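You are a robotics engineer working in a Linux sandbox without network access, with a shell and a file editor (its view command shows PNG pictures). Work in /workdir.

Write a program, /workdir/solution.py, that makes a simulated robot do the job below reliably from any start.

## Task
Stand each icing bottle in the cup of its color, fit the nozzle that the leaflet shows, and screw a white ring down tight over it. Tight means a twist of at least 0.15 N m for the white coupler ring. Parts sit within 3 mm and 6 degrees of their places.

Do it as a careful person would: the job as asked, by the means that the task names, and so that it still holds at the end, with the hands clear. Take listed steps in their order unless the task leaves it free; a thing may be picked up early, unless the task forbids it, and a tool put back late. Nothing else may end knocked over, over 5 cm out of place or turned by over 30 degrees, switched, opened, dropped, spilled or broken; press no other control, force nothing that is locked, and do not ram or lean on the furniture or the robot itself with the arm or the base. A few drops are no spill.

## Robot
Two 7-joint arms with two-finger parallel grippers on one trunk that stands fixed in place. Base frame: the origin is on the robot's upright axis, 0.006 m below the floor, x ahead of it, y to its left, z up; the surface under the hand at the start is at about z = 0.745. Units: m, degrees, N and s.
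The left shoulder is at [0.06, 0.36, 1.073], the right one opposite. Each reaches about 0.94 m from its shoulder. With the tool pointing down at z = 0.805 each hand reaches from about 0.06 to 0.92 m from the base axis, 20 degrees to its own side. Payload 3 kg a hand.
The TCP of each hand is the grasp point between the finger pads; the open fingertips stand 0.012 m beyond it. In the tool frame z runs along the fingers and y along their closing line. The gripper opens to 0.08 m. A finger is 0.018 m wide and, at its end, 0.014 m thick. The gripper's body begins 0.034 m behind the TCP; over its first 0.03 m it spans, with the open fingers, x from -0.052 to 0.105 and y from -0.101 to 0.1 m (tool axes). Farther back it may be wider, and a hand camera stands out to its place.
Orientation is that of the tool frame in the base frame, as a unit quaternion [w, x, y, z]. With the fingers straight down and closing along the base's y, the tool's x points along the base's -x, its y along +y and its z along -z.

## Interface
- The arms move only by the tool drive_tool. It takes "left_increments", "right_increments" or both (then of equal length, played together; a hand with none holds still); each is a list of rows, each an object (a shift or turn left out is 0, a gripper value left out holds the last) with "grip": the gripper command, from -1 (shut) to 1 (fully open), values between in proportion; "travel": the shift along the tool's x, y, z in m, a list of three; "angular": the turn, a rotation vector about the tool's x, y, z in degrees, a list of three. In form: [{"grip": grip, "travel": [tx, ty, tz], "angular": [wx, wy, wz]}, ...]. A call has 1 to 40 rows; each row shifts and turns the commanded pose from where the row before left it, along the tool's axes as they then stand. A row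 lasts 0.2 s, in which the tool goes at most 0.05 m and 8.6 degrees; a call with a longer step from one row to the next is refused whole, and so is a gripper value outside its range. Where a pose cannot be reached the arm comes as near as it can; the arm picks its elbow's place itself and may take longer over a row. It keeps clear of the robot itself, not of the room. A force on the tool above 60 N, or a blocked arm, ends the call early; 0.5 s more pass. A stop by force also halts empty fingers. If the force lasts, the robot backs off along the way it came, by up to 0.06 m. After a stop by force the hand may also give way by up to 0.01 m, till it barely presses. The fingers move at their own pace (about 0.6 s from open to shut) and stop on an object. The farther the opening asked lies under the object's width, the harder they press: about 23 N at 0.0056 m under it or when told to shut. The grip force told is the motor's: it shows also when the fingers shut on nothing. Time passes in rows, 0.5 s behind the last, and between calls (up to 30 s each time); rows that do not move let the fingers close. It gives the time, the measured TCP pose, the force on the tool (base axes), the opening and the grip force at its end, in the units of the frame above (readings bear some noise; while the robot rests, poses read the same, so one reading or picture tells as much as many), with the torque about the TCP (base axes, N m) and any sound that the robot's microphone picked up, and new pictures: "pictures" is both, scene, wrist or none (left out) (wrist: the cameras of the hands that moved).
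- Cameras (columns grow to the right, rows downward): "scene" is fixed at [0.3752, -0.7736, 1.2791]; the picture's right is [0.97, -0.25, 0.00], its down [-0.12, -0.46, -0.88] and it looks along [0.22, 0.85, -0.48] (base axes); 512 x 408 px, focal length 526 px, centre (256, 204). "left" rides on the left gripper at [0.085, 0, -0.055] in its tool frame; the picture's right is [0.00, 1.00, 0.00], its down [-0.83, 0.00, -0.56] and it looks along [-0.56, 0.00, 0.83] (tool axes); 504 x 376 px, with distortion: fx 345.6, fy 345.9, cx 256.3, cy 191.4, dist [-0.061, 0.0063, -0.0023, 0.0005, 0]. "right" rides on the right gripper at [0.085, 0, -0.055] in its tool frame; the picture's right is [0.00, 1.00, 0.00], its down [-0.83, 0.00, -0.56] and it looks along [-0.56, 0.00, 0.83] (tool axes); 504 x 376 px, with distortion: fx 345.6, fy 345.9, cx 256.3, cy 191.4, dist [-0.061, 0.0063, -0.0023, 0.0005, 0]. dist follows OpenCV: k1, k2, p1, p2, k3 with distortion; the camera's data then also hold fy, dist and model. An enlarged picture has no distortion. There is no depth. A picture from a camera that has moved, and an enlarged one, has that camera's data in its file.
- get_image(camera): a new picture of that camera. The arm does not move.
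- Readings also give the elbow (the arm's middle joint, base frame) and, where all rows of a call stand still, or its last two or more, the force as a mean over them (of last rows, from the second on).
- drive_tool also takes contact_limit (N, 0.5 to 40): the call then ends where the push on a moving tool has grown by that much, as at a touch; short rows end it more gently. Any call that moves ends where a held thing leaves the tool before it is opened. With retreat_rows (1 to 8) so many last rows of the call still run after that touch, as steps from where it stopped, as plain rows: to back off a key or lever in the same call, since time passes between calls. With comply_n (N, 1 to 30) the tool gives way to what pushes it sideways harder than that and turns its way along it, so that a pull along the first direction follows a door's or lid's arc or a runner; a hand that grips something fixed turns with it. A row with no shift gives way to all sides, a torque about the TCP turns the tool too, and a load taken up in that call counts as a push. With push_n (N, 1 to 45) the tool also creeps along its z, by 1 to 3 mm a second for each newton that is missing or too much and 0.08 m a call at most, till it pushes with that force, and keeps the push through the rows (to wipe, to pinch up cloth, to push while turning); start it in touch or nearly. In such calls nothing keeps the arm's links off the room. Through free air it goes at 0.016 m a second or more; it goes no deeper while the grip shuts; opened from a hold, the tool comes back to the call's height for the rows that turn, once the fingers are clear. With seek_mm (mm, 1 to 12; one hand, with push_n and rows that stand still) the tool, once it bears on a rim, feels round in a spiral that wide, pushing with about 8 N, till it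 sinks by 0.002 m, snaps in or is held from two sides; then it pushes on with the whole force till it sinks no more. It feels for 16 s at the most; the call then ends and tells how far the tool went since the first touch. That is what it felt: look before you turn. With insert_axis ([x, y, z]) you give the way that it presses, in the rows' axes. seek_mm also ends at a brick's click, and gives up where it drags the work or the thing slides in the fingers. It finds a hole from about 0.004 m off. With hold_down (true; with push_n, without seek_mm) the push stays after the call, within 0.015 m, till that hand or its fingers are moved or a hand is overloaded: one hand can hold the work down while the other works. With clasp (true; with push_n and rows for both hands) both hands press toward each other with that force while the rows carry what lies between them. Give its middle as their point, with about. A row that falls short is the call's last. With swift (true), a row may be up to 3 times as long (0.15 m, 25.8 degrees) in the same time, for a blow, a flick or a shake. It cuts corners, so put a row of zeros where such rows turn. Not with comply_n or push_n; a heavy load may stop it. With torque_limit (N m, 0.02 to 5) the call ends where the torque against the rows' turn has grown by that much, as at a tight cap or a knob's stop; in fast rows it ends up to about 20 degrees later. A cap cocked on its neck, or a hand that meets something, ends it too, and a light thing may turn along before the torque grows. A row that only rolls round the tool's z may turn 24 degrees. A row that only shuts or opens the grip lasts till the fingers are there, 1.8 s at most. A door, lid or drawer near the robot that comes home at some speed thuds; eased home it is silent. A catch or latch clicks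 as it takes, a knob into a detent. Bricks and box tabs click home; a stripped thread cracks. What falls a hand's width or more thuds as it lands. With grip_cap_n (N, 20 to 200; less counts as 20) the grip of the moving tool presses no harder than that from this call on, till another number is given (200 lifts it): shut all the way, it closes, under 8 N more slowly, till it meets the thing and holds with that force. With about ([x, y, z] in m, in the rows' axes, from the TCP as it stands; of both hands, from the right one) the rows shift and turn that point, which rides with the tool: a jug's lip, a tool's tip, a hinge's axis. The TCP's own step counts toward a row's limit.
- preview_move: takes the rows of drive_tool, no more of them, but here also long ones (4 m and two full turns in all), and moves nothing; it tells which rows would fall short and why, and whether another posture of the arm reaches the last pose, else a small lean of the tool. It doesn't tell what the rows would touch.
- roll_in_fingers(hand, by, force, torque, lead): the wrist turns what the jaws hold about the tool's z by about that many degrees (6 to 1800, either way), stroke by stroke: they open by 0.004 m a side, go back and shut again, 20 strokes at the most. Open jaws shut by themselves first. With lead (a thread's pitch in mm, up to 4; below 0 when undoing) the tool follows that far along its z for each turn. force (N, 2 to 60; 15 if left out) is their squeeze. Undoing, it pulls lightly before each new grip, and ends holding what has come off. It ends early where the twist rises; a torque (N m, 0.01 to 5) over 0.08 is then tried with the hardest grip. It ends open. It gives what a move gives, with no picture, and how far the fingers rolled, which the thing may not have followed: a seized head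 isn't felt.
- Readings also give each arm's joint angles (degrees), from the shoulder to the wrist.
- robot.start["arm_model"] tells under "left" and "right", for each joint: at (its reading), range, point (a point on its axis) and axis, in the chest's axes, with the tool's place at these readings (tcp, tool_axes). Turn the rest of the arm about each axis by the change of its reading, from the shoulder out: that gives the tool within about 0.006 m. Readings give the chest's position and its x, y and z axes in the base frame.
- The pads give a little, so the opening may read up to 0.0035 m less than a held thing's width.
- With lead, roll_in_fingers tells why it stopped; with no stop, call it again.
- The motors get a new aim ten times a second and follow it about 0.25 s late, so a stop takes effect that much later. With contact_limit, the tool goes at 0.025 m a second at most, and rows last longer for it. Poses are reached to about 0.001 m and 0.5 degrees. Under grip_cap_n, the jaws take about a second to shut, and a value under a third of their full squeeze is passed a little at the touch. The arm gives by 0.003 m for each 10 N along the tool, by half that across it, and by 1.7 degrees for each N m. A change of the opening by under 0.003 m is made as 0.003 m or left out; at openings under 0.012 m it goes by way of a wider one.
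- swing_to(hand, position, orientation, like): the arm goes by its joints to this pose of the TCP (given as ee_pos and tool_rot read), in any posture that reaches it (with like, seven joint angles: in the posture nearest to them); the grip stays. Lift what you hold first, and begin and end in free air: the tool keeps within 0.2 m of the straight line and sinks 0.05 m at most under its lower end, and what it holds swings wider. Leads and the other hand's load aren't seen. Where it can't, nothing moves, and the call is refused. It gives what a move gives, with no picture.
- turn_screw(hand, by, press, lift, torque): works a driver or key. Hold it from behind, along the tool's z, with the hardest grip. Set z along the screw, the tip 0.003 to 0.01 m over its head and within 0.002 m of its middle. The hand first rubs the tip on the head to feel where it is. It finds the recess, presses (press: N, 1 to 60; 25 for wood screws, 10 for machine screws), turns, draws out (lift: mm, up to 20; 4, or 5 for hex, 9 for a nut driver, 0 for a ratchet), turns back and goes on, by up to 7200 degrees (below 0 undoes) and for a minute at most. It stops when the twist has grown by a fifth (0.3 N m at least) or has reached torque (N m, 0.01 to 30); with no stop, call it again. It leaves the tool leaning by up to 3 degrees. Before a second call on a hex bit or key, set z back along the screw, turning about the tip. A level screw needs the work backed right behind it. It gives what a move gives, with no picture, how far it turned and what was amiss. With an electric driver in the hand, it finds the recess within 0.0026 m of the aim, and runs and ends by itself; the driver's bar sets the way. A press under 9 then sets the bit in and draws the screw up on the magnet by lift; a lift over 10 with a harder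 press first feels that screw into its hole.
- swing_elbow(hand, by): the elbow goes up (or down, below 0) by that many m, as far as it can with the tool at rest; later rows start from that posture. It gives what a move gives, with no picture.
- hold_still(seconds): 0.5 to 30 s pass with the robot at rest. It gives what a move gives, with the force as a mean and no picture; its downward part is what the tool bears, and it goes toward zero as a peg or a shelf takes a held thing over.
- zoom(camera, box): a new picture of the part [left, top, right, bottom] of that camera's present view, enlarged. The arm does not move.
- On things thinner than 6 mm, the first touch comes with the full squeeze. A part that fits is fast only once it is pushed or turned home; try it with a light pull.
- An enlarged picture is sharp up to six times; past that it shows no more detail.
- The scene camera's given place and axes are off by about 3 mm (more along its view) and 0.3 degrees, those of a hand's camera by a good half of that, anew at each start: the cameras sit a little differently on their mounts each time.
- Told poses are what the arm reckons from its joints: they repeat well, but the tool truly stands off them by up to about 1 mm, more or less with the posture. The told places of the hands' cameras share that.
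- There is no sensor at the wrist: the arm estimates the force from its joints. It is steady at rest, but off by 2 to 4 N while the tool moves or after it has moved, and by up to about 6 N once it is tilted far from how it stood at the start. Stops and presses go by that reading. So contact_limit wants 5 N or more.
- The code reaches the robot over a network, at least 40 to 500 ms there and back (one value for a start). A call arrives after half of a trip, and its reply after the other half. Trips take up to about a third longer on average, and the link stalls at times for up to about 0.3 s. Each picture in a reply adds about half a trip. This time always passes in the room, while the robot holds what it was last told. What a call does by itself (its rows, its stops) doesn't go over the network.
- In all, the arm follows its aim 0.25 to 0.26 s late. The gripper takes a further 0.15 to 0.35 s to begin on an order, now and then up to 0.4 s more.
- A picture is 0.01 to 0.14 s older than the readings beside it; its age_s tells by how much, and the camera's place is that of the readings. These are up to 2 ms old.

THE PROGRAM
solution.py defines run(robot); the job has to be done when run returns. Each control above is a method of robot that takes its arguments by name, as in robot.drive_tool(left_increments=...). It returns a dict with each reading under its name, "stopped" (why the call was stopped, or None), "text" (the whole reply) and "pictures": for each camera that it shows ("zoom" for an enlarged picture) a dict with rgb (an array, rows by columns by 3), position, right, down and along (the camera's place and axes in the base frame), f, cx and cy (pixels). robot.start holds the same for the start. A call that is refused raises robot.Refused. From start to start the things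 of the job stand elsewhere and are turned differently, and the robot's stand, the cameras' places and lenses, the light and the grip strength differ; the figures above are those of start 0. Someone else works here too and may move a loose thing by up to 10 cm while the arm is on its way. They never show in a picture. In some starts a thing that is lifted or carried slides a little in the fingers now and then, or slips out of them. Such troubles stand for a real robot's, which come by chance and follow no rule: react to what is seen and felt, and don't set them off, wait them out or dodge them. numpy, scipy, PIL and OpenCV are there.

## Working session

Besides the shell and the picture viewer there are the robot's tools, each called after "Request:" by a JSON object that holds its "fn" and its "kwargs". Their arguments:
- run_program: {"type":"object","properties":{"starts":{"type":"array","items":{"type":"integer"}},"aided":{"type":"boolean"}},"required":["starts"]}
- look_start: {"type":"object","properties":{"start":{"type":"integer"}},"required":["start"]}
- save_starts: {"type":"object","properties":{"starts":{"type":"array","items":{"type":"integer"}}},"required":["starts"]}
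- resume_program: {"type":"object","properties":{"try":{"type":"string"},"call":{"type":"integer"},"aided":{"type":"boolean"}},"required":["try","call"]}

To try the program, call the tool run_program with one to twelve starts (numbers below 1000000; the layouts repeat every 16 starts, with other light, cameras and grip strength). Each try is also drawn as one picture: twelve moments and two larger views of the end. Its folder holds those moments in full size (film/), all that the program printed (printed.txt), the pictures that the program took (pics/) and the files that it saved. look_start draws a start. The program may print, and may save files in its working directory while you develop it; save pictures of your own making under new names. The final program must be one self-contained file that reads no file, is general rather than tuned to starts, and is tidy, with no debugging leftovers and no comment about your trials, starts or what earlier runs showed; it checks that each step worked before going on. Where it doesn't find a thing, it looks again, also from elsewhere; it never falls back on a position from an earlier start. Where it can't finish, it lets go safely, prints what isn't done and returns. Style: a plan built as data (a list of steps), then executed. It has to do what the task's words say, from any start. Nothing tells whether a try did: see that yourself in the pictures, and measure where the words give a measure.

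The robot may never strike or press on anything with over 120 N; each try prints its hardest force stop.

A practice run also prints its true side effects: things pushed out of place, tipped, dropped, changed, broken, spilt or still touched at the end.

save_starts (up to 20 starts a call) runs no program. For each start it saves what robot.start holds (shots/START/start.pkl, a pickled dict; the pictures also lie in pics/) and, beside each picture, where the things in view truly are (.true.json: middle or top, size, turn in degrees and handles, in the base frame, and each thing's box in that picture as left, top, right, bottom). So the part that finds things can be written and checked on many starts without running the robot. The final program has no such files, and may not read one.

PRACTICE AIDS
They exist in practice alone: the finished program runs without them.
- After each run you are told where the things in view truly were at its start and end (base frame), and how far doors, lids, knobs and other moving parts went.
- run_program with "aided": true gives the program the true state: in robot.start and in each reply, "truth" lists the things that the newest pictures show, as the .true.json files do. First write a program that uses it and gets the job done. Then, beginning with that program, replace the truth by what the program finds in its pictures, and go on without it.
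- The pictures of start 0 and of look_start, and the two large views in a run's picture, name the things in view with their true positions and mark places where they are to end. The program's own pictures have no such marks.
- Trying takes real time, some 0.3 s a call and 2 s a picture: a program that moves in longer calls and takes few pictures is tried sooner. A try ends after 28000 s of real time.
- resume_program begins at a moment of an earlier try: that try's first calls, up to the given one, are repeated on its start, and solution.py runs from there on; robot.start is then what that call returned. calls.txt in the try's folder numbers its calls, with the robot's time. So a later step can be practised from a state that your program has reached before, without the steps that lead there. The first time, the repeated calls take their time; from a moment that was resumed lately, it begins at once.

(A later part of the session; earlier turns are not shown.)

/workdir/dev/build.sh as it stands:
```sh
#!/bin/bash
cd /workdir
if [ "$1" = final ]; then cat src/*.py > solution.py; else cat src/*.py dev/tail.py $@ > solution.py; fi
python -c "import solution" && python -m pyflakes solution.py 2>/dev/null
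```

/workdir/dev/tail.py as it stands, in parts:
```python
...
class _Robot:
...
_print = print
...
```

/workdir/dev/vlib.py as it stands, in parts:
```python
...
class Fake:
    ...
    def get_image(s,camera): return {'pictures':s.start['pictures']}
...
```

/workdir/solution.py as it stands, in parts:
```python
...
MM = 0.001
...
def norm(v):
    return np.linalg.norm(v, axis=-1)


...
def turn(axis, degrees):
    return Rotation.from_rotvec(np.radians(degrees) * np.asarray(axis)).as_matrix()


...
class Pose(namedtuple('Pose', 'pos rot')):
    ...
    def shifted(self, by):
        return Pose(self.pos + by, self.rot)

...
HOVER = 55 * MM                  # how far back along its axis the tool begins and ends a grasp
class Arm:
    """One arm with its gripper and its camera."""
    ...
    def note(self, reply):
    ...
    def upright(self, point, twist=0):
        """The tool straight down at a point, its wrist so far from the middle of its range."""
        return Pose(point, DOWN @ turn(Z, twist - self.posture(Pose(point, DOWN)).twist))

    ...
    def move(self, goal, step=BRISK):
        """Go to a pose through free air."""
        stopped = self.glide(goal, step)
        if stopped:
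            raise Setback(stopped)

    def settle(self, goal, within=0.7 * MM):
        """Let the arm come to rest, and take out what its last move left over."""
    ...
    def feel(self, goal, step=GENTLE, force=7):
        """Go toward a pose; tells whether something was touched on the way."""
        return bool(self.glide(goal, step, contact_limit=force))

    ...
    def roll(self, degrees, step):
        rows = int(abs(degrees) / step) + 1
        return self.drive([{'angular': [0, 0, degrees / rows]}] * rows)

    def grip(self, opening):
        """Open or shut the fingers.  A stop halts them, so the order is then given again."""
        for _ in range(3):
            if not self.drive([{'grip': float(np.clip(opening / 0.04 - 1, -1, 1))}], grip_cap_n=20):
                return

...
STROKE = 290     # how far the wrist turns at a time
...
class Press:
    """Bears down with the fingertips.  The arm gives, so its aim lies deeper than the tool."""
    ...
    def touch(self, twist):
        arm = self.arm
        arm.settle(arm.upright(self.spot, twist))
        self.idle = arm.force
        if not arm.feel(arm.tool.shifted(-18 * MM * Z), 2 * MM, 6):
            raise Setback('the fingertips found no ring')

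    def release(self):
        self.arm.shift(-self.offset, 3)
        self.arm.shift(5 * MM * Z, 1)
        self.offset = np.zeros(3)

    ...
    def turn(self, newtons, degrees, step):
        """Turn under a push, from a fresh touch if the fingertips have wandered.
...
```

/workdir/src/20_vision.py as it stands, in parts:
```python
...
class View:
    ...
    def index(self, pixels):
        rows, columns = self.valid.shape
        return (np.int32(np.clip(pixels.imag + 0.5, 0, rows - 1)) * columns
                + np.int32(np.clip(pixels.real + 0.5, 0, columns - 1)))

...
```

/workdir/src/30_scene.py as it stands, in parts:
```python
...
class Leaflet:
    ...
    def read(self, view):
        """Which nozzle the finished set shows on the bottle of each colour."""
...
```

```bash
cd /workdir; cat dev/tail.py | cut -c1-240; tail -5 runs/062_start338/calls.txt | cut -c1-200
```

```text
# ---- development logging
import time as _time, pickle as _pickle, traceback as _tb
np.set_printoptions(precision=4, suppress=True, linewidth=200)
_LOG = open('log.txt', 'w'); _S = {'clock': 0, 'n': 0, 'pics': 0, 'truth': []}
def _log(*a): print('%4d %6.1f %5.0f' % (_S['n'], _S['clock'], _time.process_time()), *a, file=_LOG, flush=True)
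def _mm(v): return (np.array(v) * 1e3).round(1)
class _Robot:
    def __init__(s, r):
        s._r = r; s.Refused = r.Refused; s.start = dict(r.start)
        if 'arm_model' not in s.start:
            s.start = dict(r.hold_still(seconds=0.5)); s.start['arm_model'] = {'left': {'point': [[0.06, 0.36, 0]]}, 'right': {'point': [[0.06, -0.36, 0]]}}
    def __getattr__(s, name):
        def f(**k):
            if _S['pics'] > 330: raise RuntimeError('too many pictures')
            r = getattr(s._r, name)(**k); _S['n'] += 1; _S['clock'] = r.get('clock', _S['clock'])
            if name in ('get_image', 'zoom'):
                _S['pics'] += 1; _S['truth'] = r.get('truth', []); _S['pic'] = r['pictures']['zoom' if name == 'zoom' else k['camera']]; _log('    pic', _S['pics'])
            elif 'left_ee_pos' in r:
                h = k.get('hand') or ('left' if 'left_increments' in k else 'right' if 'right_increments' in k else _S.get('h', 'left')); _S['h'] = h
                extra = ' | '.join(x for x in r['text'].split('\n') if x and not x.startswith(('left_', 'right_', 'chest', 'clock', 'left joints allow', 'right joints allow')))
                _log('    ' + name[:5], h[0], len(k.get(h + '_increments', [])), 'cl' * ('contact_limit' in k), r[h + '_ee_pos'], 'F', r[h + '_contact_force'], 'Tz', r[h + '_ft_torque'][2], 'w', r[h + '_gripper_width'], 'g', r[h + '_grip_fo
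            return r
        return f
def _desc(t):
    s = '%s %s t%.0f m%.2f' % (t, _mm(t.middle), t.tilt, t.match)
    c = [x for x in _S['truth'] if x['name'].split()[0] == t.colour and x['name'].split()[-1] == t.kind]
    if c:
        x = min(c, key=lambda x: norm(t.middle - x['centre'])); s += ' err%s/%s' % (_mm(t.middle - x['centre']), x.get('tilt'))
    return s
def _wrap(cls, name, before=None, after=None):
    g = getattr(cls, name)
    def f(s, *a, **k):
        b = before(s, *a, **k) if before else None
        r = g(s, *a, **k)
        if after: after(s, r, b, *a, **k)
        return r
    setattr(cls, name, f)
for _n in ('survey', 'read_leaflet', 'take_stock', 'clear_caddy', 'fit', 'tighten', 'recover'):
    _wrap(Job, _n, lambda s, *a, n=_n: _log('==', n, *a))
_wrap(Job, 'search', lambda s, w: w() and _log('== search', w()))
_wrap(Job, 'take_stock', None, lambda s, *a: _log('  walled', [str(p) for p in s.walled_in]))
_wrap(Arm, 'wriggle', lambda s: s.tool, lambda s, r, b: _log('  WRIGGLE', _mm(s.tool.pos - b.pos)))
_wr = wrench
def wrench(*a):
    r = _wr(*a); _log('  TWIST %.2f' % r); return r
_print = print
def print(*a, **k):
    if 'file' in k: _print(*a, **k)
    else:
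        _log('  SAY', *a)
        if a[0].startswith(('All', 'Not')): _print(a[0][:200])
def _look(s, v, b, *a): v.src = (_S['pic'], s.tool.rot @ s.mount, Gripper(s.opening).finger_corners(s.tool)); v.num = _S['pics']
_wrap(Arm, 'look', None, _look)
def _dump(tag, views, **k): _pickle.dump(dict(views=[v.src for v in views], **k), open('%s%03d.pkl' % (tag, views[-1].num), 'wb'))
def _pk(t): return (t.kind, t.colour, t.scale, tuple(t.pose), t.match)
def _sc(s): return dict(table=s.table, scale=s.scale, parts=[_pk(t) for t in s.parts], cups=[_pk(t) for t in s.cups.values()])
def _upd0(s, views): _S['u'] = views[-1].num; _dump('upd', views, **_sc(s)); return {t: t.pose for t in s.things()}
def _upd1(s, r, old, views):
    for t in old:
        if t not in s.things(): _log('  LOST', _S['u'], _desc(t))
    for t in s.things():
        if t not in old: _log('  NEW', _S['u'], _desc(t))
        elif t.pose is not old[t]: _log('  seen', _S['u'], _desc(t), 'd', _mm(t.pose.pos - old[t].pos))
_wrap(Scene, 'update', _upd0, _upd1)
_wrap(Scene, '__init__', lambda s, v: _dump('sur', sum(v, [])), lambda s, r, b, v: _pickle.dump(dict(fixed=s.fixed.data, spots=s.spots, leaflet=(tuple(s.leaflet.frame), s.leaflet.width, s.leaflet.height)), open('scene.pkl', 'wb')))
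_wrap(Job, 'survey', None, lambda s, *a: [_log('  table %.4f scale %.3f' % (s.scene.table, s.scene.scale), [_mm(x.mount) for x in s.arms])] + [_log('  has', _desc(t)) for t in s.scene.things()])
_wrap(Leaflet, 'read', lambda s, v: _dump('leaf', [v]), lambda s, r, *a: _log('  leaflet', r))
def _hold(h): return h and '%s cost %.2f pitch %.0f lean %.0f twist %.0f open %.0f at %s tilt %.0f' % (h.arm.side, h.cost, angle(-h.tool.axis, h.part.pose.axis), angle(-h.tool.axis, Z), h.arm.posture(h.tool).twist, h.opening * 1e3, _mm(h.to
def _pu0(s, **k): _S['pu'] = 1
def _pu1(s, r, b, **k): _S['pu'] = 0; k or _log('  PICK', s.part, _hold(r))
_wrap(Transfer, 'picking_up', _pu0, _pu1)
_wrap(Transfer, 'setting_down', None, lambda s, r, *a: _S.get('pu') or _log('  PUT', _hold(r)))
def _true(s):
    t = s.carried(); c = [x for x in _S['truth'] if x['name'].split()[0] == t.colour and x['name'].split()[-1] == t.kind]
    if not c: return ''
    x = min(c, key=lambda x: norm(t.middle - x['centre'])); return 'true off %s tilt %s' % (_mm((x['centre'] - t.middle) @ s.arm.tool.rot), x.get('tilt'))
def _cg0(s, h, v): _dump('hand', [v], held=_pk(s.held), tool=tuple(s.arm.tool), truth=_S['truth'], **_sc(s.scene))
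_wrap(Job, 'sight_of', _cg0, lambda s, r, b, h, v: _log('  inhand0' if h is s.held else '  inhand1', r, 'm%.2f' % r.match, 'd', _mm(r.middle - h.middle)[1:], 'size %.3f' % (r.scale / h.scale), _true(s)))
_wrap(Job, 'has_slid', None, lambda s, r, *a: r and _log('  SLID'))
_wrap(Job, 'lower', lambda s, *a: s.arm.tool, lambda s, r, b, tool, e: _log('  lower', _mm(r), 'aim', _mm(tool.pos - b.pos)[:2], 'end', _mm(s.arm.tool.pos - tool.pos)))
_wrap(Press, 'turn', None, lambda s, r, *a: _log('  turn z', _mm(r[0]), 'T', r[1], 'F', s.arm.force - s.idle, 'off', _mm(s.arm.tool.pos - s.spot)[:2]))
_wrap(Setback, '__init__', lambda s, *a: _log('  SETBACK', *a))
_run = run
def run(robot):
    try:
        _run(_Robot(robot))
    except Exception:
        _log(_tb.format_exc()); _print('CRASH', _tb.format_exc()[-300:])
    finally:
        _log('== end')
_wrap(Job, 'follow_leads', lambda s: s.scene.leads and _log('  LEADS', [_desc(t) for t in s.scene.leads[:3]]))
_wrap(Job, 'let_go', lambda s, *a: _S['pics'], lambda s, r, b, *a: _S['pics'] - b > 1 and _log('  CLUNG', _S['pics'] - b))
_wrap(Scene, 'confirm', None, lambda s, r, b, g, v, o: g in s.parts and v[0].focal > 550 and _log('  ZOOMED', _desc(r)))
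_wrap(Arm, 'pinch', None, lambda s, r, *a: _log('  PINCH', r, s.squeeze))
753 975.9 s get_image
754 980.2 s drive_tool
755 980.2 s get_image
756 981.9 s drive_tool
757 986.6 s swing_to
```

```bash
cd /workdir; awk '$4=="get_image"{ if ($1-p>40) print p, $1; p=$1 }' runs/062_start338/calls.txt; sed -n 1,3p runs/062_start338/calls.txt; cat dev/cfg.py
```

```text
283 411
477 602
634 753
1 0.0 s get_image
2 0.2 s get_image
3 1.5 s drive_tool
CFG = [(30, 17, 20), (30, 15.5, 20), (30, 13, 20), (30, 0, 20), (30, 0, 200), (-10, 17, 20), (-10, 0, 20), (60, 17, 20)]
```

```bash
cd /workdir; cp solution.py dev/solution_062.py; cat > dev/e_wind.py <<'E'

def run(robot):
    robot=_Robot(robot)
    side=min(('left','right'),key=lambda s: robot.start[s+'_ee_pos'][2])
    arm=Arm.__new__(Arm); arm.robot=robot; arm.side=side; arm.sign=1 if side=='left' else -1; arm.note(robot.start)
    arm.shoulder=np.add(robot.start['chest position'], robot.start['arm_model'][side]['point'][0])
    T=robot.get_image(camera=side)['truth']
    b=[t for t in T if t['name'].startswith('pink')][0]
    r=min([t for t in T if 'ring' in t['name']],key=lambda t:norm(np.array(t['centre'])-b['centre']))
    S=0.955
    spot=np.array(r['centre'])+(8*S+17)*MM*Z
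    def yaws():
        T=robot.get_image(camera=side)['truth']
        T={t['name'].split()[-1][0]:t for t in T if norm((np.array(t['centre'])-spot)[:2])<0.02}
        if 'b' not in T or 'r' not in T: return str(list(T))
        return 'b %d r-b %d z %.3f'%(T['b']['yaw'],(T['r']['yaw']-T['b']['yaw'])%360,T['r']['centre'][2])
    hover=arm.upright(spot+HOVER*Z,-STROKE/2)
    arm.move(arm.tool.shifted(0.05*Z)); arm.move(hover.shifted(0.05*Z)); arm.move(hover); arm.grip(32.5*MM*S); arm.settle(hover,1.2*MM); arm.feel(hover.shifted(-HOVER*Z),5*MM)
    for k in range(5):
        with Press(arm,spot) as p:
            for _ in range(3): top,t=p.turn(8,STROKE/3,10)
            _print('run',k,'T',t,'F %.0f'%(arm.force-p.idle)[2],yaws())
        spot[2]=top+17*MM; arm.roll(-STROKE,24)
    arm.settle(arm.upright(spot,-STROKE/2)); idle=[]
    for _ in range(12): arm.roll(10,5.1); idle.append(arm.torque[2])
    _print('idle %.3f'%np.mean(idle))
    for way,forces in ((1,(6,14,24,33,42,55)),(-1,(14,24,33,42,55))):
      for newtons in forces:
        with Press(arm,spot) as p:
            if way<0: p.release(); p.touch(60)
            T=[p.turn(newtons,10*way,5.1)[1] for _ in range(12)]; F=(arm.force-p.idle)[2]
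            y=yaws()
        _print(way,newtons,'T %.3f F %.0f'%(np.mean(T)-np.mean(idle),F),y,'| released',yaws())
      if way>0:
        arm.settle(arm.upright(spot,60)); idle=[]
        for _ in range(12): arm.roll(-10,5.1); idle.append(arm.torque[2])
        _print('idle %.3f'%np.mean(idle))
E
dev/build.sh dev/e_wind.py
```

```text
(no output)
```

Request:
{"fn": "resume_program", "kwargs": {"try": "062_start338", "call": 283, "aided": true}}

```text
start 338: the program ran to its end; ended at 845 s after 402 calls; force stops 0; side effects: none; picture: runs/063_start338/film.png
truly, at the start (base frame, m): pink icing bottle middle [0.555, 0.224, 0.781], turned -40.0 degrees; gold star nozzle middle [0.474, -0.485, 0.76], turned -142.0 degrees; yellow icing bottle middle [0.678, 0.143, 0.781], turned -5.0 degrees; silver round nozzle middle [0.739, -0.339, 0.76], turned 132.0 degrees; green icing bottle middle [0.689, 0.349, 0.781], turned -2.0 degrees; blue ribbon nozzle middle [0.671, -0.115, 0.76], turned -45.0 degrees; white coupler ring middle [0.339, -0.313, 0.747], turned 93.0 degrees; white coupler ring middle [0.451, -0.244, 0.747], turned 78.0 degrees; white coupler ring middle [0.487, -0.421, 0.747], turned -22.0 degrees; nozzle peg board middle [0.642, -0.326, 0.748], turned -92.0 degrees; leaflet middle [0.865, -0.001, 0.875], turned -104.0 degrees
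truly, at the end (base frame, m): pink icing bottle middle [0.561, 0.008, 0.785], turned 129.0 degrees; gold star nozzle middle [0.561, 0.008, 0.838], turned 95.0 degrees; yellow icing bottle middle [0.559, -0.074, 0.785], turned -19.0 degrees; silver round nozzle middle [0.559, -0.073, 0.838], turned 133.0 degrees; green icing bottle middle [0.556, -0.156, 0.785], turned -46.0 degrees; blue ribbon nozzle middle [0.556, -0.156, 0.838], turned -45.0 degrees; white coupler ring middle [0.339, -0.313, 0.747], turned 93.0 degrees; white coupler ring middle [0.561, 0.008, 0.817], turned 169.0 degrees; white coupler ring middle [0.487, -0.421, 0.747], turned -22.0 degrees; leaflet middle [0.865, -0.001, 0.875], turned -104.0 degrees; nozzle peg board middle [0.642, -0.326, 0.748], turned -92.0 degrees
run 0 T -0.02 F 7 b -77 r-b 265 z 0.822
run 1 T 0.03 F 5 b -91 r-b 1 z 0.820
run 2 T -0.04 F 5 b -123 r-b 150 z 0.818
run 3 T 0.08 F 7 b -142 r-b 251 z 0.816
run 4 T -0.09 F 9 b 17 r-b 242 z 0.816
idle -0.040
1 6 T 0.027 F 6 b -66 r-b 241 z 0.816 | released b -66 r-b 241 z 0.816
1 14 T 0.047 F 13 b -160 r-b 239 z 0.816 | released b -161 r-b 240 z 0.816
1 24 T 0.118 F 24 b 88 r-b 234 z 0.816 | released b 87 r-b 235 z 0.816
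1 33 T 0.134 F 32 b -22 r-b 228 z 0.816 | released b -22 r-b 227 z 0.816
1 42 T 0.196 F 45 b -140 r-b 228 z 0.816 | released b -139 r-b 227 z 0.816
1 55 T 0.272 F 51 b 102 r-b 227 z 0.816 | released b 101 r-b 228 z 0.816
idle -0.023
-1 14 T -0.064 F 12 b -167 r-b 228 z 0.816 | released b -166 r-b 228 z 0.816
-1 24 T -0.114 F 25 b -52 r-b 228 z 0.816 | released b -52 r-b 228 z 0.816
-1 33 T -0.150 F 33 b 56 r-b 234 z 0.816 | released b 56 r-b 233 z 0.816
-1 42 T -0.178 F 42 b 129 r-b 280 z 0.816 | released b 129 r-b 280 z 0.816
-1 55 T -0.072 F 51 b 129 r-b 40 z 0.817 | released b 129 r-b 40 z 0.817
```

```bash
cd /workdir; cut -c1-170 runs/030_start113/printed.txt | head -16; grep "turn z" runs/063_start338/log.txt | sed 's/  */ /g' | tail -132 | awk '{printf "%s ", $8; if (NR%12==0) print ""}'
```

```text
(0, 0, 45) T 0.305 sd 0.04 F [ 0.2 -1.5 45. ] [-1.8 -2.4 -7. ] b -30 r-b 245 tilt 0 [0.658, -0.1, 0.784]
    b -30 r-b 244 tilt 0 [0.659, -0.098, 0.784]
(6, 0, 45) T 0.326 sd 0.05 F [ 4.5 -0.4 44.8] [-1.3 -2.2 -6.6] b -149 r-b 244 tilt 0 [0.658, -0.1, 0.784]
    b -149 r-b 244 tilt 0 [0.659, -0.099, 0.784]
(-6, 0, 45) T 0.387 sd 0.06 F [-4.5 -2.2 45.3] [ 1.6 -5.4 -6.8] b 105 r-b 244 tilt 0 [0.659, -0.099, 0.784]
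    b 103 r-b 245 tilt 0 [0.659, -0.099, 0.784]
(0, 6, 45) T 0.312 sd 0.08 F [ 0.5  0.3 44.7] [-1.1 -4.7 -6.9] b -4 r-b 244 tilt 0 [0.659, -0.098, 0.784]
    b -4 r-b 245 tilt 0 [0.659, -0.099, 0.784]
(10, 0, 45) T 0.336 sd 0.09 F [ 8.7 -0.8 45.6] [-2.4 -1.3 -6.1] b -122 r-b 244 tilt 2 [0.657, -0.1, 0.785]
    b -123 r-b 245 tilt 0 [0.658, -0.099, 0.784]
(-10, 0, 45) T 0.399 sd 0.09 F [-8.  -3.  45.4] [ 2.  -5.  -6.8] b 127 r-b 244 tilt 0 [0.66, -0.099, 0.784]
    b 126 r-b 244 tilt 0 [0.659, -0.099, 0.784]
(0, 10, 45) T 0.357 sd 0.07 F [ 0.6  7.3 44.9] [ 0.  -2.7 -6.5] b 9 r-b 245 tilt 0 [0.659, -0.1, 0.784]
    b 9 r-b 244 tilt 0 [0.659, -0.099, 0.784]
-0.1 0.02 -0.07 0.07 -0.03 -0.06 -0.05 -0.12 0.02 0.04 0.04 0.09 
0.1 0.12 0.0 -0.01 0.0 -0.1 0.0 -0.08 -0.03 -0.02 0.13 -0.03 
0.09 0.04 0.03 0.11 0.1 0.14 0.06 0.05 0.1 0.1 0.04 0.08 
0.17 0.01 -0.05 0.02 0.14 0.08 0.08 0.19 0.12 0.18 0.04 0.15 
0.11 0.19 0.14 0.22 0.18 0.27 0.17 0.08 0.12 0.07 0.14 0.18 
0.09 0.18 0.31 0.2 0.27 0.22 0.31 0.21 0.16 0.18 0.3 0.36 
-0.02 -0.14 -0.12 -0.09 -0.06 -0.11 -0.04 -0.06 0.03 -0.07 -0.21 -0.16 
-0.12 -0.15 -0.18 -0.08 -0.24 -0.05 -0.15 -0.21 -0.14 -0.11 -0.21 -0.01 
-0.17 -0.03 -0.05 -0.1 -0.24 -0.13 -0.14 -0.3 -0.28 -0.19 -0.21 -0.24 
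-0.22 -0.24 -0.18 -0.18 -0.34 -0.26 -0.29 -0.28 -0.11 -0.1 -0.07 -0.15 
-0.13 -0.04 -0.13 -0.09 -0.09 -0.11 -0.14 -0.03 -0.13 -0.08 -0.08 -0.09 
```

```bash
cd /workdir; for d in runs/0[3-6]*; do t=$( (grep -h "took" $d/log.txt $d/printed.txt 2>/dev/null) | grep -o "took [0-9.]*" | cut -d' ' -f2 | tr '\n' ' '); [ -n "$t" ] && echo "$t $(basename $d)"; done | awk '{s=0; for(i=1;i<NF;i++) s+=$i; print s/(NF-1), $0}' | sort -n | head -16; ls runs | wc -l
```

```text
0.21 0.20 0.24 0.19  043_start219
0.215 0.22 0.21  032_start145
0.22 0.22  043_start218
0.233333 0.21 0.24 0.25  062_start338
0.24 0.24  048_start218
0.243333 0.24 0.24 0.25  048_start234
0.243333 0.26 0.27 0.20  031_start139
0.243333 0.28 0.21 0.24  037_start203
0.245 0.17 0.28 0.27 0.26  034_start145
0.246667 0.23 0.24 0.27  043_start220
0.246667 0.24 0.24 0.26  037_start204
0.2475 0.13 0.33 0.27 0.26  043_start223
0.25 0.20 0.28 0.27  034_start177
0.25 0.25 0.25 0.25  031_start142
0.25 0.27 0.21 0.27  061_start250
0.253333 0.20 0.28 0.28  054_start243
196
```

```bash
cd /workdir; for r in 043_start223 054_start243 043_start219; do echo "## $r"; sed 's/  */ /g; s/\[ /[/g' runs/$r/log.txt | awk '/== tighten/{print ""; print $0} /turn z/{gsub(/\]/,"",$12); printf "%s/%.0f ", $8, $12} /TWIST/{print ""; print $0}' | cut -c1-420 | grep -v '^$'; done
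```

```text
## 043_start223
## 054_start243
 306 484.6 20 == tighten pink
0.01/12 0.09/12 0.07/14 0.05/9 0.11/13 -0.07/12 0.03/12 0.03/9 -0.09/13 0.0/12 0.05/10 0.02/15 0.0/10 0.07/15 0.04/15 0.16/33 0.14/34 0.2/33 0.15/33 0.19/33 0.03/33 0.22/31 0.11/33 0.22/34 0.11/33 0.1/33 0.26/34 0.21/32 0.37/44 0.28/48 0.26/48 0.24/48 0.23/48 -0.01/48 0.28/50 0.28/49 0.21/48 0.14/48 0.21/46 0.23/49 0.32/48 
 438 695.4 21 TWIST 0.20
 475 753.1 22 == tighten yellow
-0.01/11 0.04/15 -0.01/13 0.08/13 0.0/9 0.09/14 0.05/13 0.07/9 0.01/14 0.0/11 0.03/15 -0.07/11 0.02/11 0.01/14 0.09/14 0.31/32 0.17/31 0.12/32 0.32/32 0.16/30 0.12/36 0.37/33 0.33/34 0.27/36 0.15/32 0.24/31 0.1/31 0.19/33 0.38/49 0.26/49 0.34/49 0.39/49 0.45/47 0.45/48 0.42/48 0.22/54 0.35/47 0.26/46 0.35/48 0.25/49 0.19/48 
 607 962.8 22 TWIST 0.28
 673 1071.0 26 == tighten green
0.06/11 -0.04/14 0.01/12 0.03/10 -0.03/18 -0.04/11 0.05/12 0.06/13 0.0/11 0.1/13 0.12/12 -0.02/9 0.04/14 -0.08/15 0.09/16 0.26/37 0.07/30 0.25/35 0.12/35 0.23/33 0.14/34 0.22/34 0.18/35 0.29/36 0.23/36 0.26/30 0.3/34 0.23/34 0.32/48 0.29/46 0.3/50 0.38/51 0.36/50 0.27/52 0.32/46 0.3/49 0.29/50 0.37/47 0.23/47 0.38/46 0.41/52 
 802 1281.7 26 TWIST 0.28
## 043_start219sed: can't read runs/043_start223/log.txt: No such file or directory
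sed: can't read runs/043_start219/log.txt: No such file or directory
```

```bash
cd /workdir; python - <<'E'
s=open('dev/e_wind.py').read()
s=s[:s.index("    for k in range(5):")]+'''    with Press(arm,spot) as p:
        for _ in range(3): top,t=p.turn(12,STROKE/3,10)
    spot[2]=top+17*MM; arm.roll(-STROKE,24)
    arm.settle(arm.upright(spot,-STROKE/2))
    for rep in range(2):
        for way in (1,-1):
            idle=[]
            for _ in range(26): arm.roll(10*way,5.1); idle.append(arm.torque[2])
            _print(way,'idle %.3f sd %.3f'%(np.mean(idle),np.std(idle)))
        for newtons in (15,55):
            with Press(arm,spot) as p:
                for way in (1,-1):
                    T=[p.turn(newtons,10*way,5.1)[1] for _ in range(26)]; F=(arm.force-p.idle)[2]
                    _print(way,newtons,'T %.3f sd %.3f F %.0f'%(np.mean(T),np.std(T),F),yaws())
'''
open('dev/e_wind2.py','w').write(s)
E
dev/build.sh dev/e_wind2.py
```

```text
(no output)
```

Request:
{"fn": "resume_program", "kwargs": {"try": "062_start338", "call": 283, "aided": true}}

```text
start 338: the program ran to its end; ended at 756 s after 395 calls; force stops 0; side effects: none; picture: runs/064_start338/film.png
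truly, at the start (base frame, m): pink icing bottle middle [0.555, 0.224, 0.781], turned -40.0 degrees; gold star nozzle middle [0.474, -0.485, 0.76], turned -142.0 degrees; yellow icing bottle middle [0.678, 0.143, 0.781], turned -5.0 degrees; silver round nozzle middle [0.739, -0.339, 0.76], turned 132.0 degrees; green icing bottle middle [0.689, 0.349, 0.781], turned -2.0 degrees; blue ribbon nozzle middle [0.671, -0.115, 0.76], turned -45.0 degrees; white coupler ring middle [0.339, -0.313, 0.747], turned 93.0 degrees; white coupler ring middle [0.451, -0.244, 0.747], turned 78.0 degrees; white coupler ring middle [0.487, -0.421, 0.747], turned -22.0 degrees; nozzle peg board middle [0.642, -0.326, 0.748], turned -92.0 degrees; leaflet middle [0.865, -0.001, 0.875], turned -104.0 degrees
truly, at the end (base frame, m): pink icing bottle middle [0.562, 0.008, 0.785], turned -53.0 degrees; gold star nozzle middle [0.562, 0.008, 0.838], turned -81.0 degrees; yellow icing bottle middle [0.559, -0.074, 0.785], turned -19.0 degrees; silver round nozzle middle [0.559, -0.073, 0.838], turned 133.0 degrees; green icing bottle middle [0.556, -0.156, 0.785], turned -46.0 degrees; blue ribbon nozzle middle [0.556, -0.156, 0.838], turned -45.0 degrees; white coupler ring middle [0.339, -0.313, 0.747], turned 93.0 degrees; white coupler ring middle [0.562, 0.008, 0.821], turned 161.0 degrees; white coupler ring middle [0.487, -0.421, 0.747], turned -22.0 degrees; leaflet middle [0.865, -0.001, 0.875], turned -104.0 degrees; nozzle peg board middle [0.642, -0.326, 0.748], turned -92.0 degrees
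1 idle -0.001 sd 0.053
-1 idle 0.002 sd 0.062
1 15 T 0.045 sd 0.053 F 15 b -58 r-b 319 z 0.819
-1 15 T -0.092 sd 0.059 F 14 b -56 r-b 217 z 0.821
1 55 T -0.012 sd 0.049 F 52 b -56 r-b 317 z 0.819
-1 55 T -0.117 sd 0.057 F 50 b -56 r-b 216 z 0.821
1 idle -0.042 sd 0.047
-1 idle -0.048 sd 0.041
1 15 T -0.014 sd 0.062 F 14 b -56 r-b 316 z 0.819
-1 15 T -0.073 sd 0.069 F 16 b -54 r-b 215 z 0.821
1 55 T -0.034 sd 0.041 F 50 b -54 r-b 315 z 0.819
-1 55 T -0.130 sd 0.061 F 51 b -53 r-b 213 z 0.821
```

```bash
cd /workdir; dev/build.sh final; md5sum solution.py dev/solution_062.py
```

```text
9dda591517513cf5ce2d7fb8fcfa038e  solution.py
9dda591517513cf5ce2d7fb8fcfa038e  dev/solution_062.py
```

Request:
{"fn": "run_program", "kwargs": {"starts": [343,344,345,346,347,348,349,350,351,352,353,362]}}

```text
start 343: the program ran to its end; ended at 1462 s after 959 calls; force stops 0; side effects: none; picture: runs/065_start343/film.png
truly, at the start (base frame, m): pink icing bottle middle [0.448, 0.348, 0.781], turned -123.0 degrees; gold star nozzle middle [0.805, 0.194, 0.757], turned -135.0 degrees; yellow icing bottle middle [0.725, 0.298, 0.781], turned -6.0 degrees; silver round nozzle middle [0.77, -0.158, 0.757], turned 149.0 degrees; green icing bottle middle [0.695, 0.376, 0.781], turned -172.0 degrees; blue ribbon nozzle middle [0.707, -0.165, 0.757], turned -41.0 degrees; white coupler ring middle [0.798, 0.041, 0.743], turned -32.0 degrees; white coupler ring middle [0.586, 0.019, 0.743], turned 102.0 degrees; white coupler ring middle [0.675, -0.319, 0.743], turned -148.0 degrees
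truly, at the end (base frame, m): pink icing bottle middle [0.656, 0.195, 0.785], turned 109.0 degrees; gold star nozzle middle [0.656, 0.194, 0.844], turned 88.0 degrees; yellow icing bottle middle [0.679, 0.105, 0.785], turned 55.0 degrees; silver round nozzle middle [0.679, 0.104, 0.844], turned -155.0 degrees; green icing bottle middle [0.702, 0.017, 0.785], turned 8.0 degrees; blue ribbon nozzle middle [0.702, 0.016, 0.844], turned -168.0 degrees; white coupler ring middle [0.679, 0.105, 0.819], turned -161.0 degrees; white coupler ring middle [0.656, 0.195, 0.819], turned 155.0 degrees; white coupler ring middle [0.702, 0.017, 0.819], turned -98.0 degrees
the ring on the pink bottle took 0.34 N m
the ring on the yellow bottle took 0.51 N m
the ring on the green bottle took 0.39 N m
All done.

start 344: the program ran to its end; ended at 1394 s after 863 calls; force stops 0; side effects: none; picture: runs/065_start344/film.png
truly, at the start (base frame, m): pink icing bottle middle [0.563, 0.409, 0.788], turned 150.0 degrees; gold star nozzle middle [0.811, -0.106, 0.767], turned -170.0 degrees; yellow icing bottle middle [0.425, 0.002, 0.788], turned -105.0 degrees; silver round nozzle middle [0.496, -0.174, 0.767], turned -119.0 degrees; green icing bottle middle [0.642, 0.192, 0.788], turned -5.0 degrees; blue ribbon nozzle middle [0.586, -0.015, 0.771], turned -79.0 degrees; white coupler ring middle [0.525, -0.251, 0.754], turned 11.0 degrees; white coupler ring middle [0.56, -0.152, 0.754], turned -86.0 degrees; white coupler ring middle [0.556, -0.366, 0.754], turned 108.0 degrees; nozzle peg board middle [0.649, -0.211, 0.755], turned -88.0 degrees; leaflet middle [0.865, 0.148, 0.87], turned -104.0 degrees
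truly, at the end (base frame, m): pink icing bottle middle [0.546, 0.116, 0.792], turned -47.0 degrees; gold star nozzle middle [0.546, 0.116, 0.845], turned 38.0 degrees; yellow icing bottle middle [0.549, 0.034, 0.792], turned 127.0 degrees; silver round nozzle middle [0.55, 0.034, 0.845], turned 82.0 degrees; green icing bottle middle [0.552, -0.046, 0.792], turned -125.0 degrees; blue ribbon nozzle middle [0.552, -0.047, 0.845], turned 146.0 degrees; white coupler ring middle [0.549, 0.034, 0.822], turned -145.0 degrees; white coupler ring middle [0.546, 0.116, 0.822], turned 79.0 degrees; white coupler ring middle [0.552, -0.046, 0.822], turned -58.0 degrees
the ring on the pink bottle took 0.35 N m
the ring on the yellow bottle took 0.39 N m
the ring on the green bottle took 0.43 N m
All done.

start 345: the program ran to its end; ended at 1065 s after 772 calls; force stops 0; side effects: none; picture: runs/065_start345/film.png
truly, at the start (base frame, m): pink icing bottle middle [0.622, 0.295, 0.779], turned -134.0 degrees; gold star nozzle middle [0.412, -0.178, 0.757], turned 34.0 degrees; yellow icing bottle middle [0.754, -0.03, 0.779], turned -18.0 degrees; silver round nozzle middle [0.716, -0.379, 0.757], turned -111.0 degrees; green icing bottle middle [0.745, 0.241, 0.779], turned 107.0 degrees; blue ribbon nozzle middle [0.821, -0.269, 0.757], turned 2.0 degrees; white coupler ring middle [0.756, 0.052, 0.743], turned 150.0 degrees; white coupler ring middle [0.637, -0.162, 0.743], turned 22.0 degrees; white coupler ring middle [0.539, -0.189, 0.743], turned -87.0 degrees; nozzle peg board middle [0.722, -0.181, 0.744], turned -89.0 degrees; leaflet middle [0.932, 0.018, 0.874], turned -91.0 degrees
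truly, at the end (base frame, m): pink icing bottle middle [0.624, 0.154, 0.783], turned -1.0 degrees; gold star nozzle middle [0.624, 0.154, 0.84], turned -151.0 degrees; yellow icing bottle middle [0.627, 0.066, 0.783], turned -175.0 degrees; silver round nozzle middle [0.628, 0.066, 0.84], turned 66.0 degrees; green icing bottle middle [0.628, -0.021, 0.783], turned -83.0 degrees; blue ribbon nozzle middle [0.628, -0.021, 0.84], turned -173.0 degrees; white coupler ring middle [0.624, 0.154, 0.816], turned 179.0 degrees; white coupler ring middle [0.627, 0.066, 0.816], turned 61.0 degrees; white coupler ring middle [0.628, -0.021, 0.816], turned -35.0 degrees
the ring on the pink bottle took 0.30 N m
the ring on the yellow bottle took 0.42 N m
the ring on the green bottle took 0.42 N m
All done.

start 346: the program ran to its end; ended at 1470 s after 900 calls; force stops 0; side effects: none; picture: runs/065_start346/film.png
truly, at the start (base frame, m): pink icing bottle middle [0.715, 0.115, 0.782], turned -22.0 degrees; gold star nozzle middle [0.696, -0.205, 0.75], turned 39.0 degrees; yellow icing bottle middle [0.527, 0.336, 0.782], turned -174.0 degrees; silver round nozzle middle [0.655, -0.107, 0.764], turned -115.0 degrees; green icing bottle middle [0.779, -0.078, 0.782], turned 86.0 degrees; blue ribbon nozzle middle [0.746, -0.449, 0.76], turned 109.0 degrees; white coupler ring middle [0.78, 0.002, 0.747], turned -1.0 degrees; white coupler ring middle [0.554, -0.177, 0.747], turned -114.0 degrees; white coupler ring middle [0.551, -0.311, 0.747], turned -53.0 degrees; nozzle peg board middle [0.779, -0.26, 0.748], turned -81.0 degrees
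truly, at the end (base frame, m): pink icing bottle middle [0.637, 0.056, 0.786], turned -78.0 degrees; gold star nozzle middle [0.638, 0.056, 0.842], turned 115.0 degrees; yellow icing bottle middle [0.651, -0.027, 0.786], turned 157.0 degrees; silver round nozzle middle [0.651, -0.028, 0.842], turned -145.0 degrees; green icing bottle middle [0.664, -0.113, 0.786], turned 45.0 degrees; blue ribbon nozzle middle [0.664, -0.113, 0.842], turned 45.0 degrees; white coupler ring middle [0.637, 0.056, 0.818], turned 0.0 degrees; white coupler ring middle [0.651, -0.027, 0.818], turned -53.0 degrees; white coupler ring middle [0.664, -0.113, 0.818], turned -12.0 degrees
stand the pink bottle in its cup: stopped in row 1 (left hand): the held thing left the tool; the commanded pose is now the measured one
empty the hand: the pink bottle slipped out of the fingers
the ring on the pink bottle took 0.33 N m
the ring on the yellow bottle took 0.24 N m
the ring on the green bottle took 0.40 N m
All done.

start 347: the program ran to its end; ended at 1751 s after 1035 calls; force stops 0; side effects: none; picture: runs/065_start347/film.png
truly, at the start (base frame, m): pink icing bottle middle [0.519, 0.208, 0.786], turned 108.0 degrees; gold star nozzle middle [0.56, -0.085, 0.764], turned -17.0 degrees; yellow icing bottle middle [0.609, 0.195, 0.786], turned 128.0 degrees; silver round nozzle middle [0.47, -0.221, 0.764], turned 79.0 degrees; green icing bottle middle [0.747, 0.039, 0.786], turned 125.0 degrees; blue ribbon nozzle middle [0.861, -0.197, 0.774], turned -37.0 degrees; white coupler ring middle [0.553, -0.265, 0.751], turned -94.0 degrees; white coupler ring middle [0.685, -0.214, 0.751], turned -134.0 degrees; white coupler ring middle [0.604, -0.425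, 0.751], turned -120.0 degrees; leaflet middle [0.925, 0.092, 0.876], turned -85.0 degrees
truly, at the end (base frame, m): pink icing bottle middle [0.656, 0.089, 0.79], turned 53.0 degrees; gold star nozzle middle [0.656, 0.089, 0.845], turned 141.0 degrees; yellow icing bottle middle [0.669, 0.005, 0.79], turned 98.0 degrees; silver round nozzle middle [0.67, 0.005, 0.845], turned 95.0 degrees; green icing bottle middle [0.68, -0.078, 0.79], turned 179.0 degrees; blue ribbon nozzle middle [0.681, -0.079, 0.845], turned -91.0 degrees; white coupler ring middle [0.669, 0.005, 0.821], turned 51.0 degrees; white coupler ring middle [0.656, 0.089, 0.821], turned -8.0 degrees; white coupler ring middle [0.68, -0.078, 0.821], turned 56.0 degrees
stand the yellow bottle in its cup: stopped in row 3 (left hand): the held thing left the tool; the commanded pose is now the measured one
empty the hand: the yellow bottle slipped out of the fingers
fit the nozzle on the pink bottle: stopped in row 4 (left hand): the held thing left the tool; the commanded pose is now the measured one
empty the hand: the gold nozzle slipped out of the fingers
the ring on the pink bottle took 0.30 N m
the ring on the yellow bottle took 0.32 N m
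put a ring on the green bottle: stopped in row 7 (right hand): the held thing left the tool; the commanded pose is now the measured one
empty the hand: the white ring slipped out of the fingers
the ring on the green bottle took 0.36 N m
All done.

start 348: the program ran to its end; ended at 1390 s after 815 calls; force stops 0; side effects: none; picture: runs/065_start348/film.png
truly, at the start (base frame, m): pink icing bottle middle [0.466, 0.201, 0.776], turned -61.0 degrees; gold star nozzle middle [0.469, -0.258, 0.754], turned 90.0 degrees; yellow icing bottle middle [0.675, -0.112, 0.776], turned -93.0 degrees; silver round nozzle middle [0.405, -0.139, 0.754], turned -160.0 degrees; green icing bottle middle [0.639, 0.133, 0.776], turned -40.0 degrees; blue ribbon nozzle middle [0.541, -0.342, 0.744], turned 78.0 degrees; white coupler ring middle [0.524, -0.578, 0.741], turned -123.0 degrees; white coupler ring middle [0.787, -0.46, 0.741], turned 48.0 degrees; nozzle peg board middle [0.606, -0.369, 0.742], turned -107.0 degrees; leaflet middle [0.873, -0.154, 0.876], turned -105.0 degrees
truly, at the end (base frame, m): pink icing bottle middle [0.556, -0.03, 0.78], turned 45.0 degrees; gold star nozzle middle [0.557, -0.03, 0.836], turned -133.0 degrees; yellow icing bottle middle [0.557, -0.114, 0.78], turned -146.0 degrees; silver round nozzle middle [0.557, -0.115, 0.836], turned 145.0 degrees; green icing bottle middle [0.556, -0.201, 0.78], turned 84.0 degrees; blue ribbon nozzle middle [0.557, -0.201, 0.836], turned 141.0 degrees; white coupler ring middle [0.556, -0.03, 0.812], turned -125.0 degrees; white coupler ring middle [0.556, -0.201, 0.812], turned 92.0 degrees; white coupler ring middle [0.557, -0.114, 0.812], turned 102.0 degrees
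the ring on the pink bottle took 0.30 N m
the ring on the yellow bottle took 0.31 N m
the ring on the green bottle took 0.28 N m
All done.

start 349: the program ran to its end; ended at 1212 s after 759 calls; force stops 0; side effects: none; picture: runs/065_start349/film.png
truly, at the start (base frame, m): pink icing bottle middle [0.758, 0.17, 0.783], turned -14.0 degrees; gold star nozzle middle [0.42, -0.051, 0.761], turned -139.0 degrees; yellow icing bottle middle [0.767, 0.263, 0.783], turned 10.0 degrees; silver round nozzle middle [0.804, -0.26, 0.761], turned 26.0 degrees; green icing bottle middle [0.452, 0.237, 0.783], turned 96.0 degrees; blue ribbon nozzle middle [0.526, -0.371, 0.761], turned -165.0 degrees; white coupler ring middle [0.565, -0.27, 0.749], turned -124.0 degrees; white coupler ring middle [0.531, -0.195, 0.749], turned -83.0 degrees; white coupler ring middle [0.516, 0.015, 0.749], turned 2.0 degrees; nozzle peg board middle [0.719, -0.212, 0.75], turned -93.0 degrees
truly, at the end (base frame, m): pink icing bottle middle [0.649, 0.125, 0.787], turned 81.0 degrees; gold star nozzle middle [0.649, 0.125, 0.841], turned 3.0 degrees; yellow icing bottle middle [0.644, 0.042, 0.787], turned -25.0 degrees; silver round nozzle middle [0.645, 0.042, 0.841], turned -11.0 degrees; green icing bottle middle [0.639, -0.04, 0.787], turned 140.0 degrees; blue ribbon nozzle middle [0.638, -0.04, 0.841], turned -100.0 degrees; white coupler ring middle [0.639, -0.04, 0.818], turned 84.0 degrees; white coupler ring middle [0.644, 0.042, 0.818], turned 48.0 degrees; white coupler ring middle [0.649, 0.125, 0.818], turned -84.0 degrees
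the ring on the pink bottle took 0.34 N m
the ring on the yellow bottle took 0.50 N m
the ring on the green bottle took 0.39 N m
All done.

start 350: the program ran to its end; ended at 1128 s after 796 calls; force stops 0; side effects: none; picture: runs/065_start350/film.png
truly, at the start (base frame, m): pink icing bottle middle [0.718, -0.018, 0.776], turned -67.0 degrees; gold star nozzle middle [0.714, -0.232, 0.754], turned 137.0 degrees; yellow icing bottle middle [0.498, 0.122, 0.776], turned -7.0 degrees; silver round nozzle middle [0.389, -0.323, 0.754], turned 21.0 degrees; green icing bottle middle [0.704, -0.158, 0.776], turned 68.0 degrees; blue ribbon nozzle middle [0.709, -0.298, 0.754], turned -177.0 degrees; white coupler ring middle [0.454, -0.148, 0.741], turned 71.0 degrees; white coupler ring middle [0.476, -0.397, 0.741], turned 46.0 degrees; white coupler ring middle [0.582, -0.607, 0.741], turned -69.0 degrees; nozzle peg board middle [0.631, -0.392, 0.742], turned -97.0 degrees
truly, at the end (base frame, m): pink icing bottle middle [0.585, -0.047, 0.781], turned -110.0 degrees; gold star nozzle middle [0.586, -0.047, 0.837], turned 100.0 degrees; yellow icing bottle middle [0.574, -0.132, 0.781], turned -35.0 degrees; silver round nozzle middle [0.574, -0.132, 0.837], turned -21.0 degrees; green icing bottle middle [0.562, -0.219, 0.781], turned 56.0 degrees; blue ribbon nozzle middle [0.562, -0.219, 0.837], turned -157.0 degrees; white coupler ring middle [0.585, -0.047, 0.813], turned -123.0 degrees; white coupler ring middle [0.574, -0.132, 0.813], turned -134.0 degrees; white coupler ring middle [0.562, -0.219, 0.813], turned -173.0 degrees
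the ring on the pink bottle took 0.57 N m
the ring on the yellow bottle took 0.53 N m
the ring on the green bottle took 0.58 N m
All done.

start 351: the program ran to its end; ended at 1492 s after 925 calls; force stops 0; side effects: none; picture: runs/065_start351/film.png
truly, at the start (base frame, m): pink icing bottle middle [0.671, 0.326, 0.787], turned 30.0 degrees; gold star nozzle middle [0.48, -0.162, 0.763], turned -21.0 degrees; yellow icing bottle middle [0.74, 0.031, 0.787], turned -49.0 degrees; silver round nozzle middle [0.855, -0.243, 0.763], turned 82.0 degrees; green icing bottle middle [0.482, 0.043, 0.787], turned -31.0 degrees; blue ribbon nozzle middle [0.455, -0.057, 0.763], turned -36.0 degrees; white coupler ring middle [0.87, -0.148, 0.749], turned -133.0 degrees; white coupler ring middle [0.642, -0.227, 0.749], turned -109.0 degrees; white coupler ring middle [0.524, -0.257, 0.749], turned 105.0 degrees; nozzle peg board middle [0.725, -0.127, 0.75], turned -86.0 degrees
truly, at the end (base frame, m): pink icing bottle middle [0.613, 0.207, 0.791], turned -116.0 degrees; gold star nozzle middle [0.613, 0.207, 0.85], turned -125.0 degrees; yellow icing bottle middle [0.619, 0.116, 0.791], turned -160.0 degrees; silver round nozzle middle [0.619, 0.115, 0.85], turned -82.0 degrees; green icing bottle middle [0.625, 0.026, 0.791], turned -141.0 degrees; blue ribbon nozzle middle [0.625, 0.025, 0.85], turned -140.0 degrees; white coupler ring middle [0.619, 0.116, 0.825], turned 118.0 degrees; white coupler ring middle [0.613, 0.207, 0.825], turned 76.0 degrees; white coupler ring middle [0.625, 0.026, 0.825], turned -46.0 degrees
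the ring on the pink bottle took 0.39 N m
the ring on the yellow bottle took 0.33 N m
the ring on the green bottle took 0.48 N m
All done.

start 352: the program ran to its end; ended at 1023 s after 754 calls; force stops 0; side effects: none; picture: runs/065_start352/film.png
truly, at the start (base frame, m): pink icing bottle middle [0.73, 0.175, 0.786], turned -68.0 degrees; gold star nozzle middle [0.519, -0.066, 0.765], turned 117.0 degrees; yellow icing bottle middle [0.641, 0.297, 0.786], turned -24.0 degrees; silver round nozzle middle [0.619, -0.281, 0.765], turned -99.0 degrees; green icing bottle middle [0.538, 0.212, 0.786], turned -22.0 degrees; blue ribbon nozzle middle [0.562, 0.07, 0.765], turned 121.0 degrees; white coupler ring middle [0.749, 0.105, 0.753], turned 13.0 degrees; white coupler ring middle [0.66, -0.172, 0.753], turned -121.0 degrees; white coupler ring middle [0.705, -0.313, 0.753], turned -53.0 degrees; nozzle peg board middle [0.772, -0.211, 0.754], turned -84.0 degrees
truly, at the end (base frame, m): pink icing bottle middle [0.648, 0.109, 0.79], turned 139.0 degrees; gold star nozzle middle [0.647, 0.109, 0.843], turned -8.0 degrees; yellow icing bottle middle [0.656, 0.027, 0.79], turned -122.0 degrees; silver round nozzle middle [0.656, 0.027, 0.843], turned 167.0 degrees; green icing bottle middle [0.665, -0.053, 0.79], turned -153.0 degrees; blue ribbon nozzle middle [0.666, -0.053, 0.843], turned -27.0 degrees; white coupler ring middle [0.648, 0.109, 0.82], turned 19.0 degrees; white coupler ring middle [0.656, 0.027, 0.82], turned -46.0 degrees; white coupler ring middle [0.665, -0.053, 0.82], turned 5.0 degrees
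the ring on the pink bottle took 0.40 N m
put a ring on the yellow bottle: the white ring is no longer where it was
the ring on the yellow bottle took 0.39 N m
the ring on the green bottle took 0.39 N m
All done.

start 353: the program ran to its end; ended at 1280 s after 897 calls; force stops 0; side effects: none; picture: runs/065_start353/film.png
truly, at the start (base frame, m): pink icing bottle middle [0.619, 0.355, 0.78], turned -11.0 degrees; gold star nozzle middle [0.698, -0.332, 0.758], turned 34.0 degrees; yellow icing bottle middle [0.758, -0.088, 0.78], turned 155.0 degrees; silver round nozzle middle [0.701, -0.187, 0.746], turned -107.0 degrees; green icing bottle middle [0.549, -0.119, 0.78], turned -145.0 degrees; blue ribbon nozzle middle [0.834, -0.191, 0.758], turned 34.0 degrees; white coupler ring middle [0.652, -0.197, 0.745], turned -114.0 degrees; white coupler ring middle [0.546, -0.197, 0.745], turned 4.0 degrees; white coupler ring middle [0.632, -0.373, 0.745], turned -76.0 degrees; leaflet middle [0.894, 0.133, 0.87], turned -76.0 degrees; nozzle peg board middle [0.773, -0.248, 0.746], turned -81.0 degrees
truly, at the end (base frame, m): pink icing bottle middle [0.634, 0.07, 0.784], turned -105.0 degrees; gold star nozzle middle [0.634, 0.071, 0.839], turned 3.0 degrees; yellow icing bottle middle [0.646, -0.015, 0.784], turned 130.0 degrees; silver round nozzle middle [0.647, -0.015, 0.839], turned -171.0 degrees; green icing bottle middle [0.66, -0.099, 0.784], turned 144.0 degrees; blue ribbon nozzle middle [0.66, -0.1, 0.839], turned 25.0 degrees; white coupler ring middle [0.634, 0.07, 0.816], turned -5.0 degrees; white coupler ring middle [0.646, -0.015, 0.816], turned 123.0 degrees; white coupler ring middle [0.66, -0.099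, 0.816], turned 27.0 degrees
the ring on the pink bottle took 0.34 N m
the ring on the yellow bottle took 0.34 N m
the ring on the green bottle took 0.33 N m
All done.

start 362: the program ran to its end; ended at 1714 s after 976 calls; force stops 0; side effects: none; picture: runs/065_start362/film.png
truly, at the start (base frame, m): pink icing bottle middle [0.715, 0.115, 0.782], turned -22.0 degrees; gold star nozzle middle [0.679, -0.187, 0.763], turned 27.0 degrees; yellow icing bottle middle [0.527, 0.336, 0.782], turned -174.0 degrees; silver round nozzle middle [0.655, -0.107, 0.764], turned -115.0 degrees; green icing bottle middle [0.779, -0.078, 0.782], turned 86.0 degrees; blue ribbon nozzle middle [0.746, -0.449, 0.76], turned 109.0 degrees; white coupler ring middle [0.78, 0.002, 0.747], turned -1.0 degrees; white coupler ring middle [0.554, -0.177, 0.747], turned -114.0 degrees; white coupler ring middle [0.551, -0.311, 0.747], turned -53.0 degrees; nozzle peg board middle [0.779, -0.26, 0.748], turned -81.0 degrees
truly, at the end (base frame, m): pink icing bottle middle [0.636, 0.056, 0.786], turned -27.0 degrees; gold star nozzle middle [0.635, 0.056, 0.842], turned 62.0 degrees; yellow icing bottle middle [0.651, -0.028, 0.786], turned -64.0 degrees; silver round nozzle middle [0.651, -0.028, 0.842], turned -93.0 degrees; green icing bottle middle [0.664, -0.113, 0.786], turned 106.0 degrees; blue ribbon nozzle middle [0.664, -0.113, 0.842], turned 112.0 degrees; white coupler ring middle [0.636, 0.056, 0.818], turned 96.0 degrees; white coupler ring middle [0.651, -0.028, 0.818], turned -5.0 degrees; white coupler ring middle [0.664, -0.113, 0.818], turned 58.0 degrees
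stand the pink bottle in its cup: stopped in row 1 (left hand): the held thing left the tool; the commanded pose is now the measured one
empty the hand: the pink bottle slipped out of the fingers
stand the yellow bottle in its cup: stopped in row 8 (left hand): the held thing left the tool; the commanded pose is now the measured one
empty the hand: the yellow bottle slipped out of the fingers
stand the yellow bottle in its cup: stopped in row 15 (right hand): the held thing left the tool; the commanded pose is now the measured one
empty the hand: the yellow bottle slipped out of the fingers
stand the yellow bottle in its cup: stopped in row 3 (left hand): the held thing left the tool; the commanded pose is now the measured one
empty the hand: the yellow bottle slipped out of the fingers
the ring on the pink bottle took 0.35 N m
the ring on the yellow bottle took 0.33 N m
the ring on the green bottle took 0.31 N m
All done.
```

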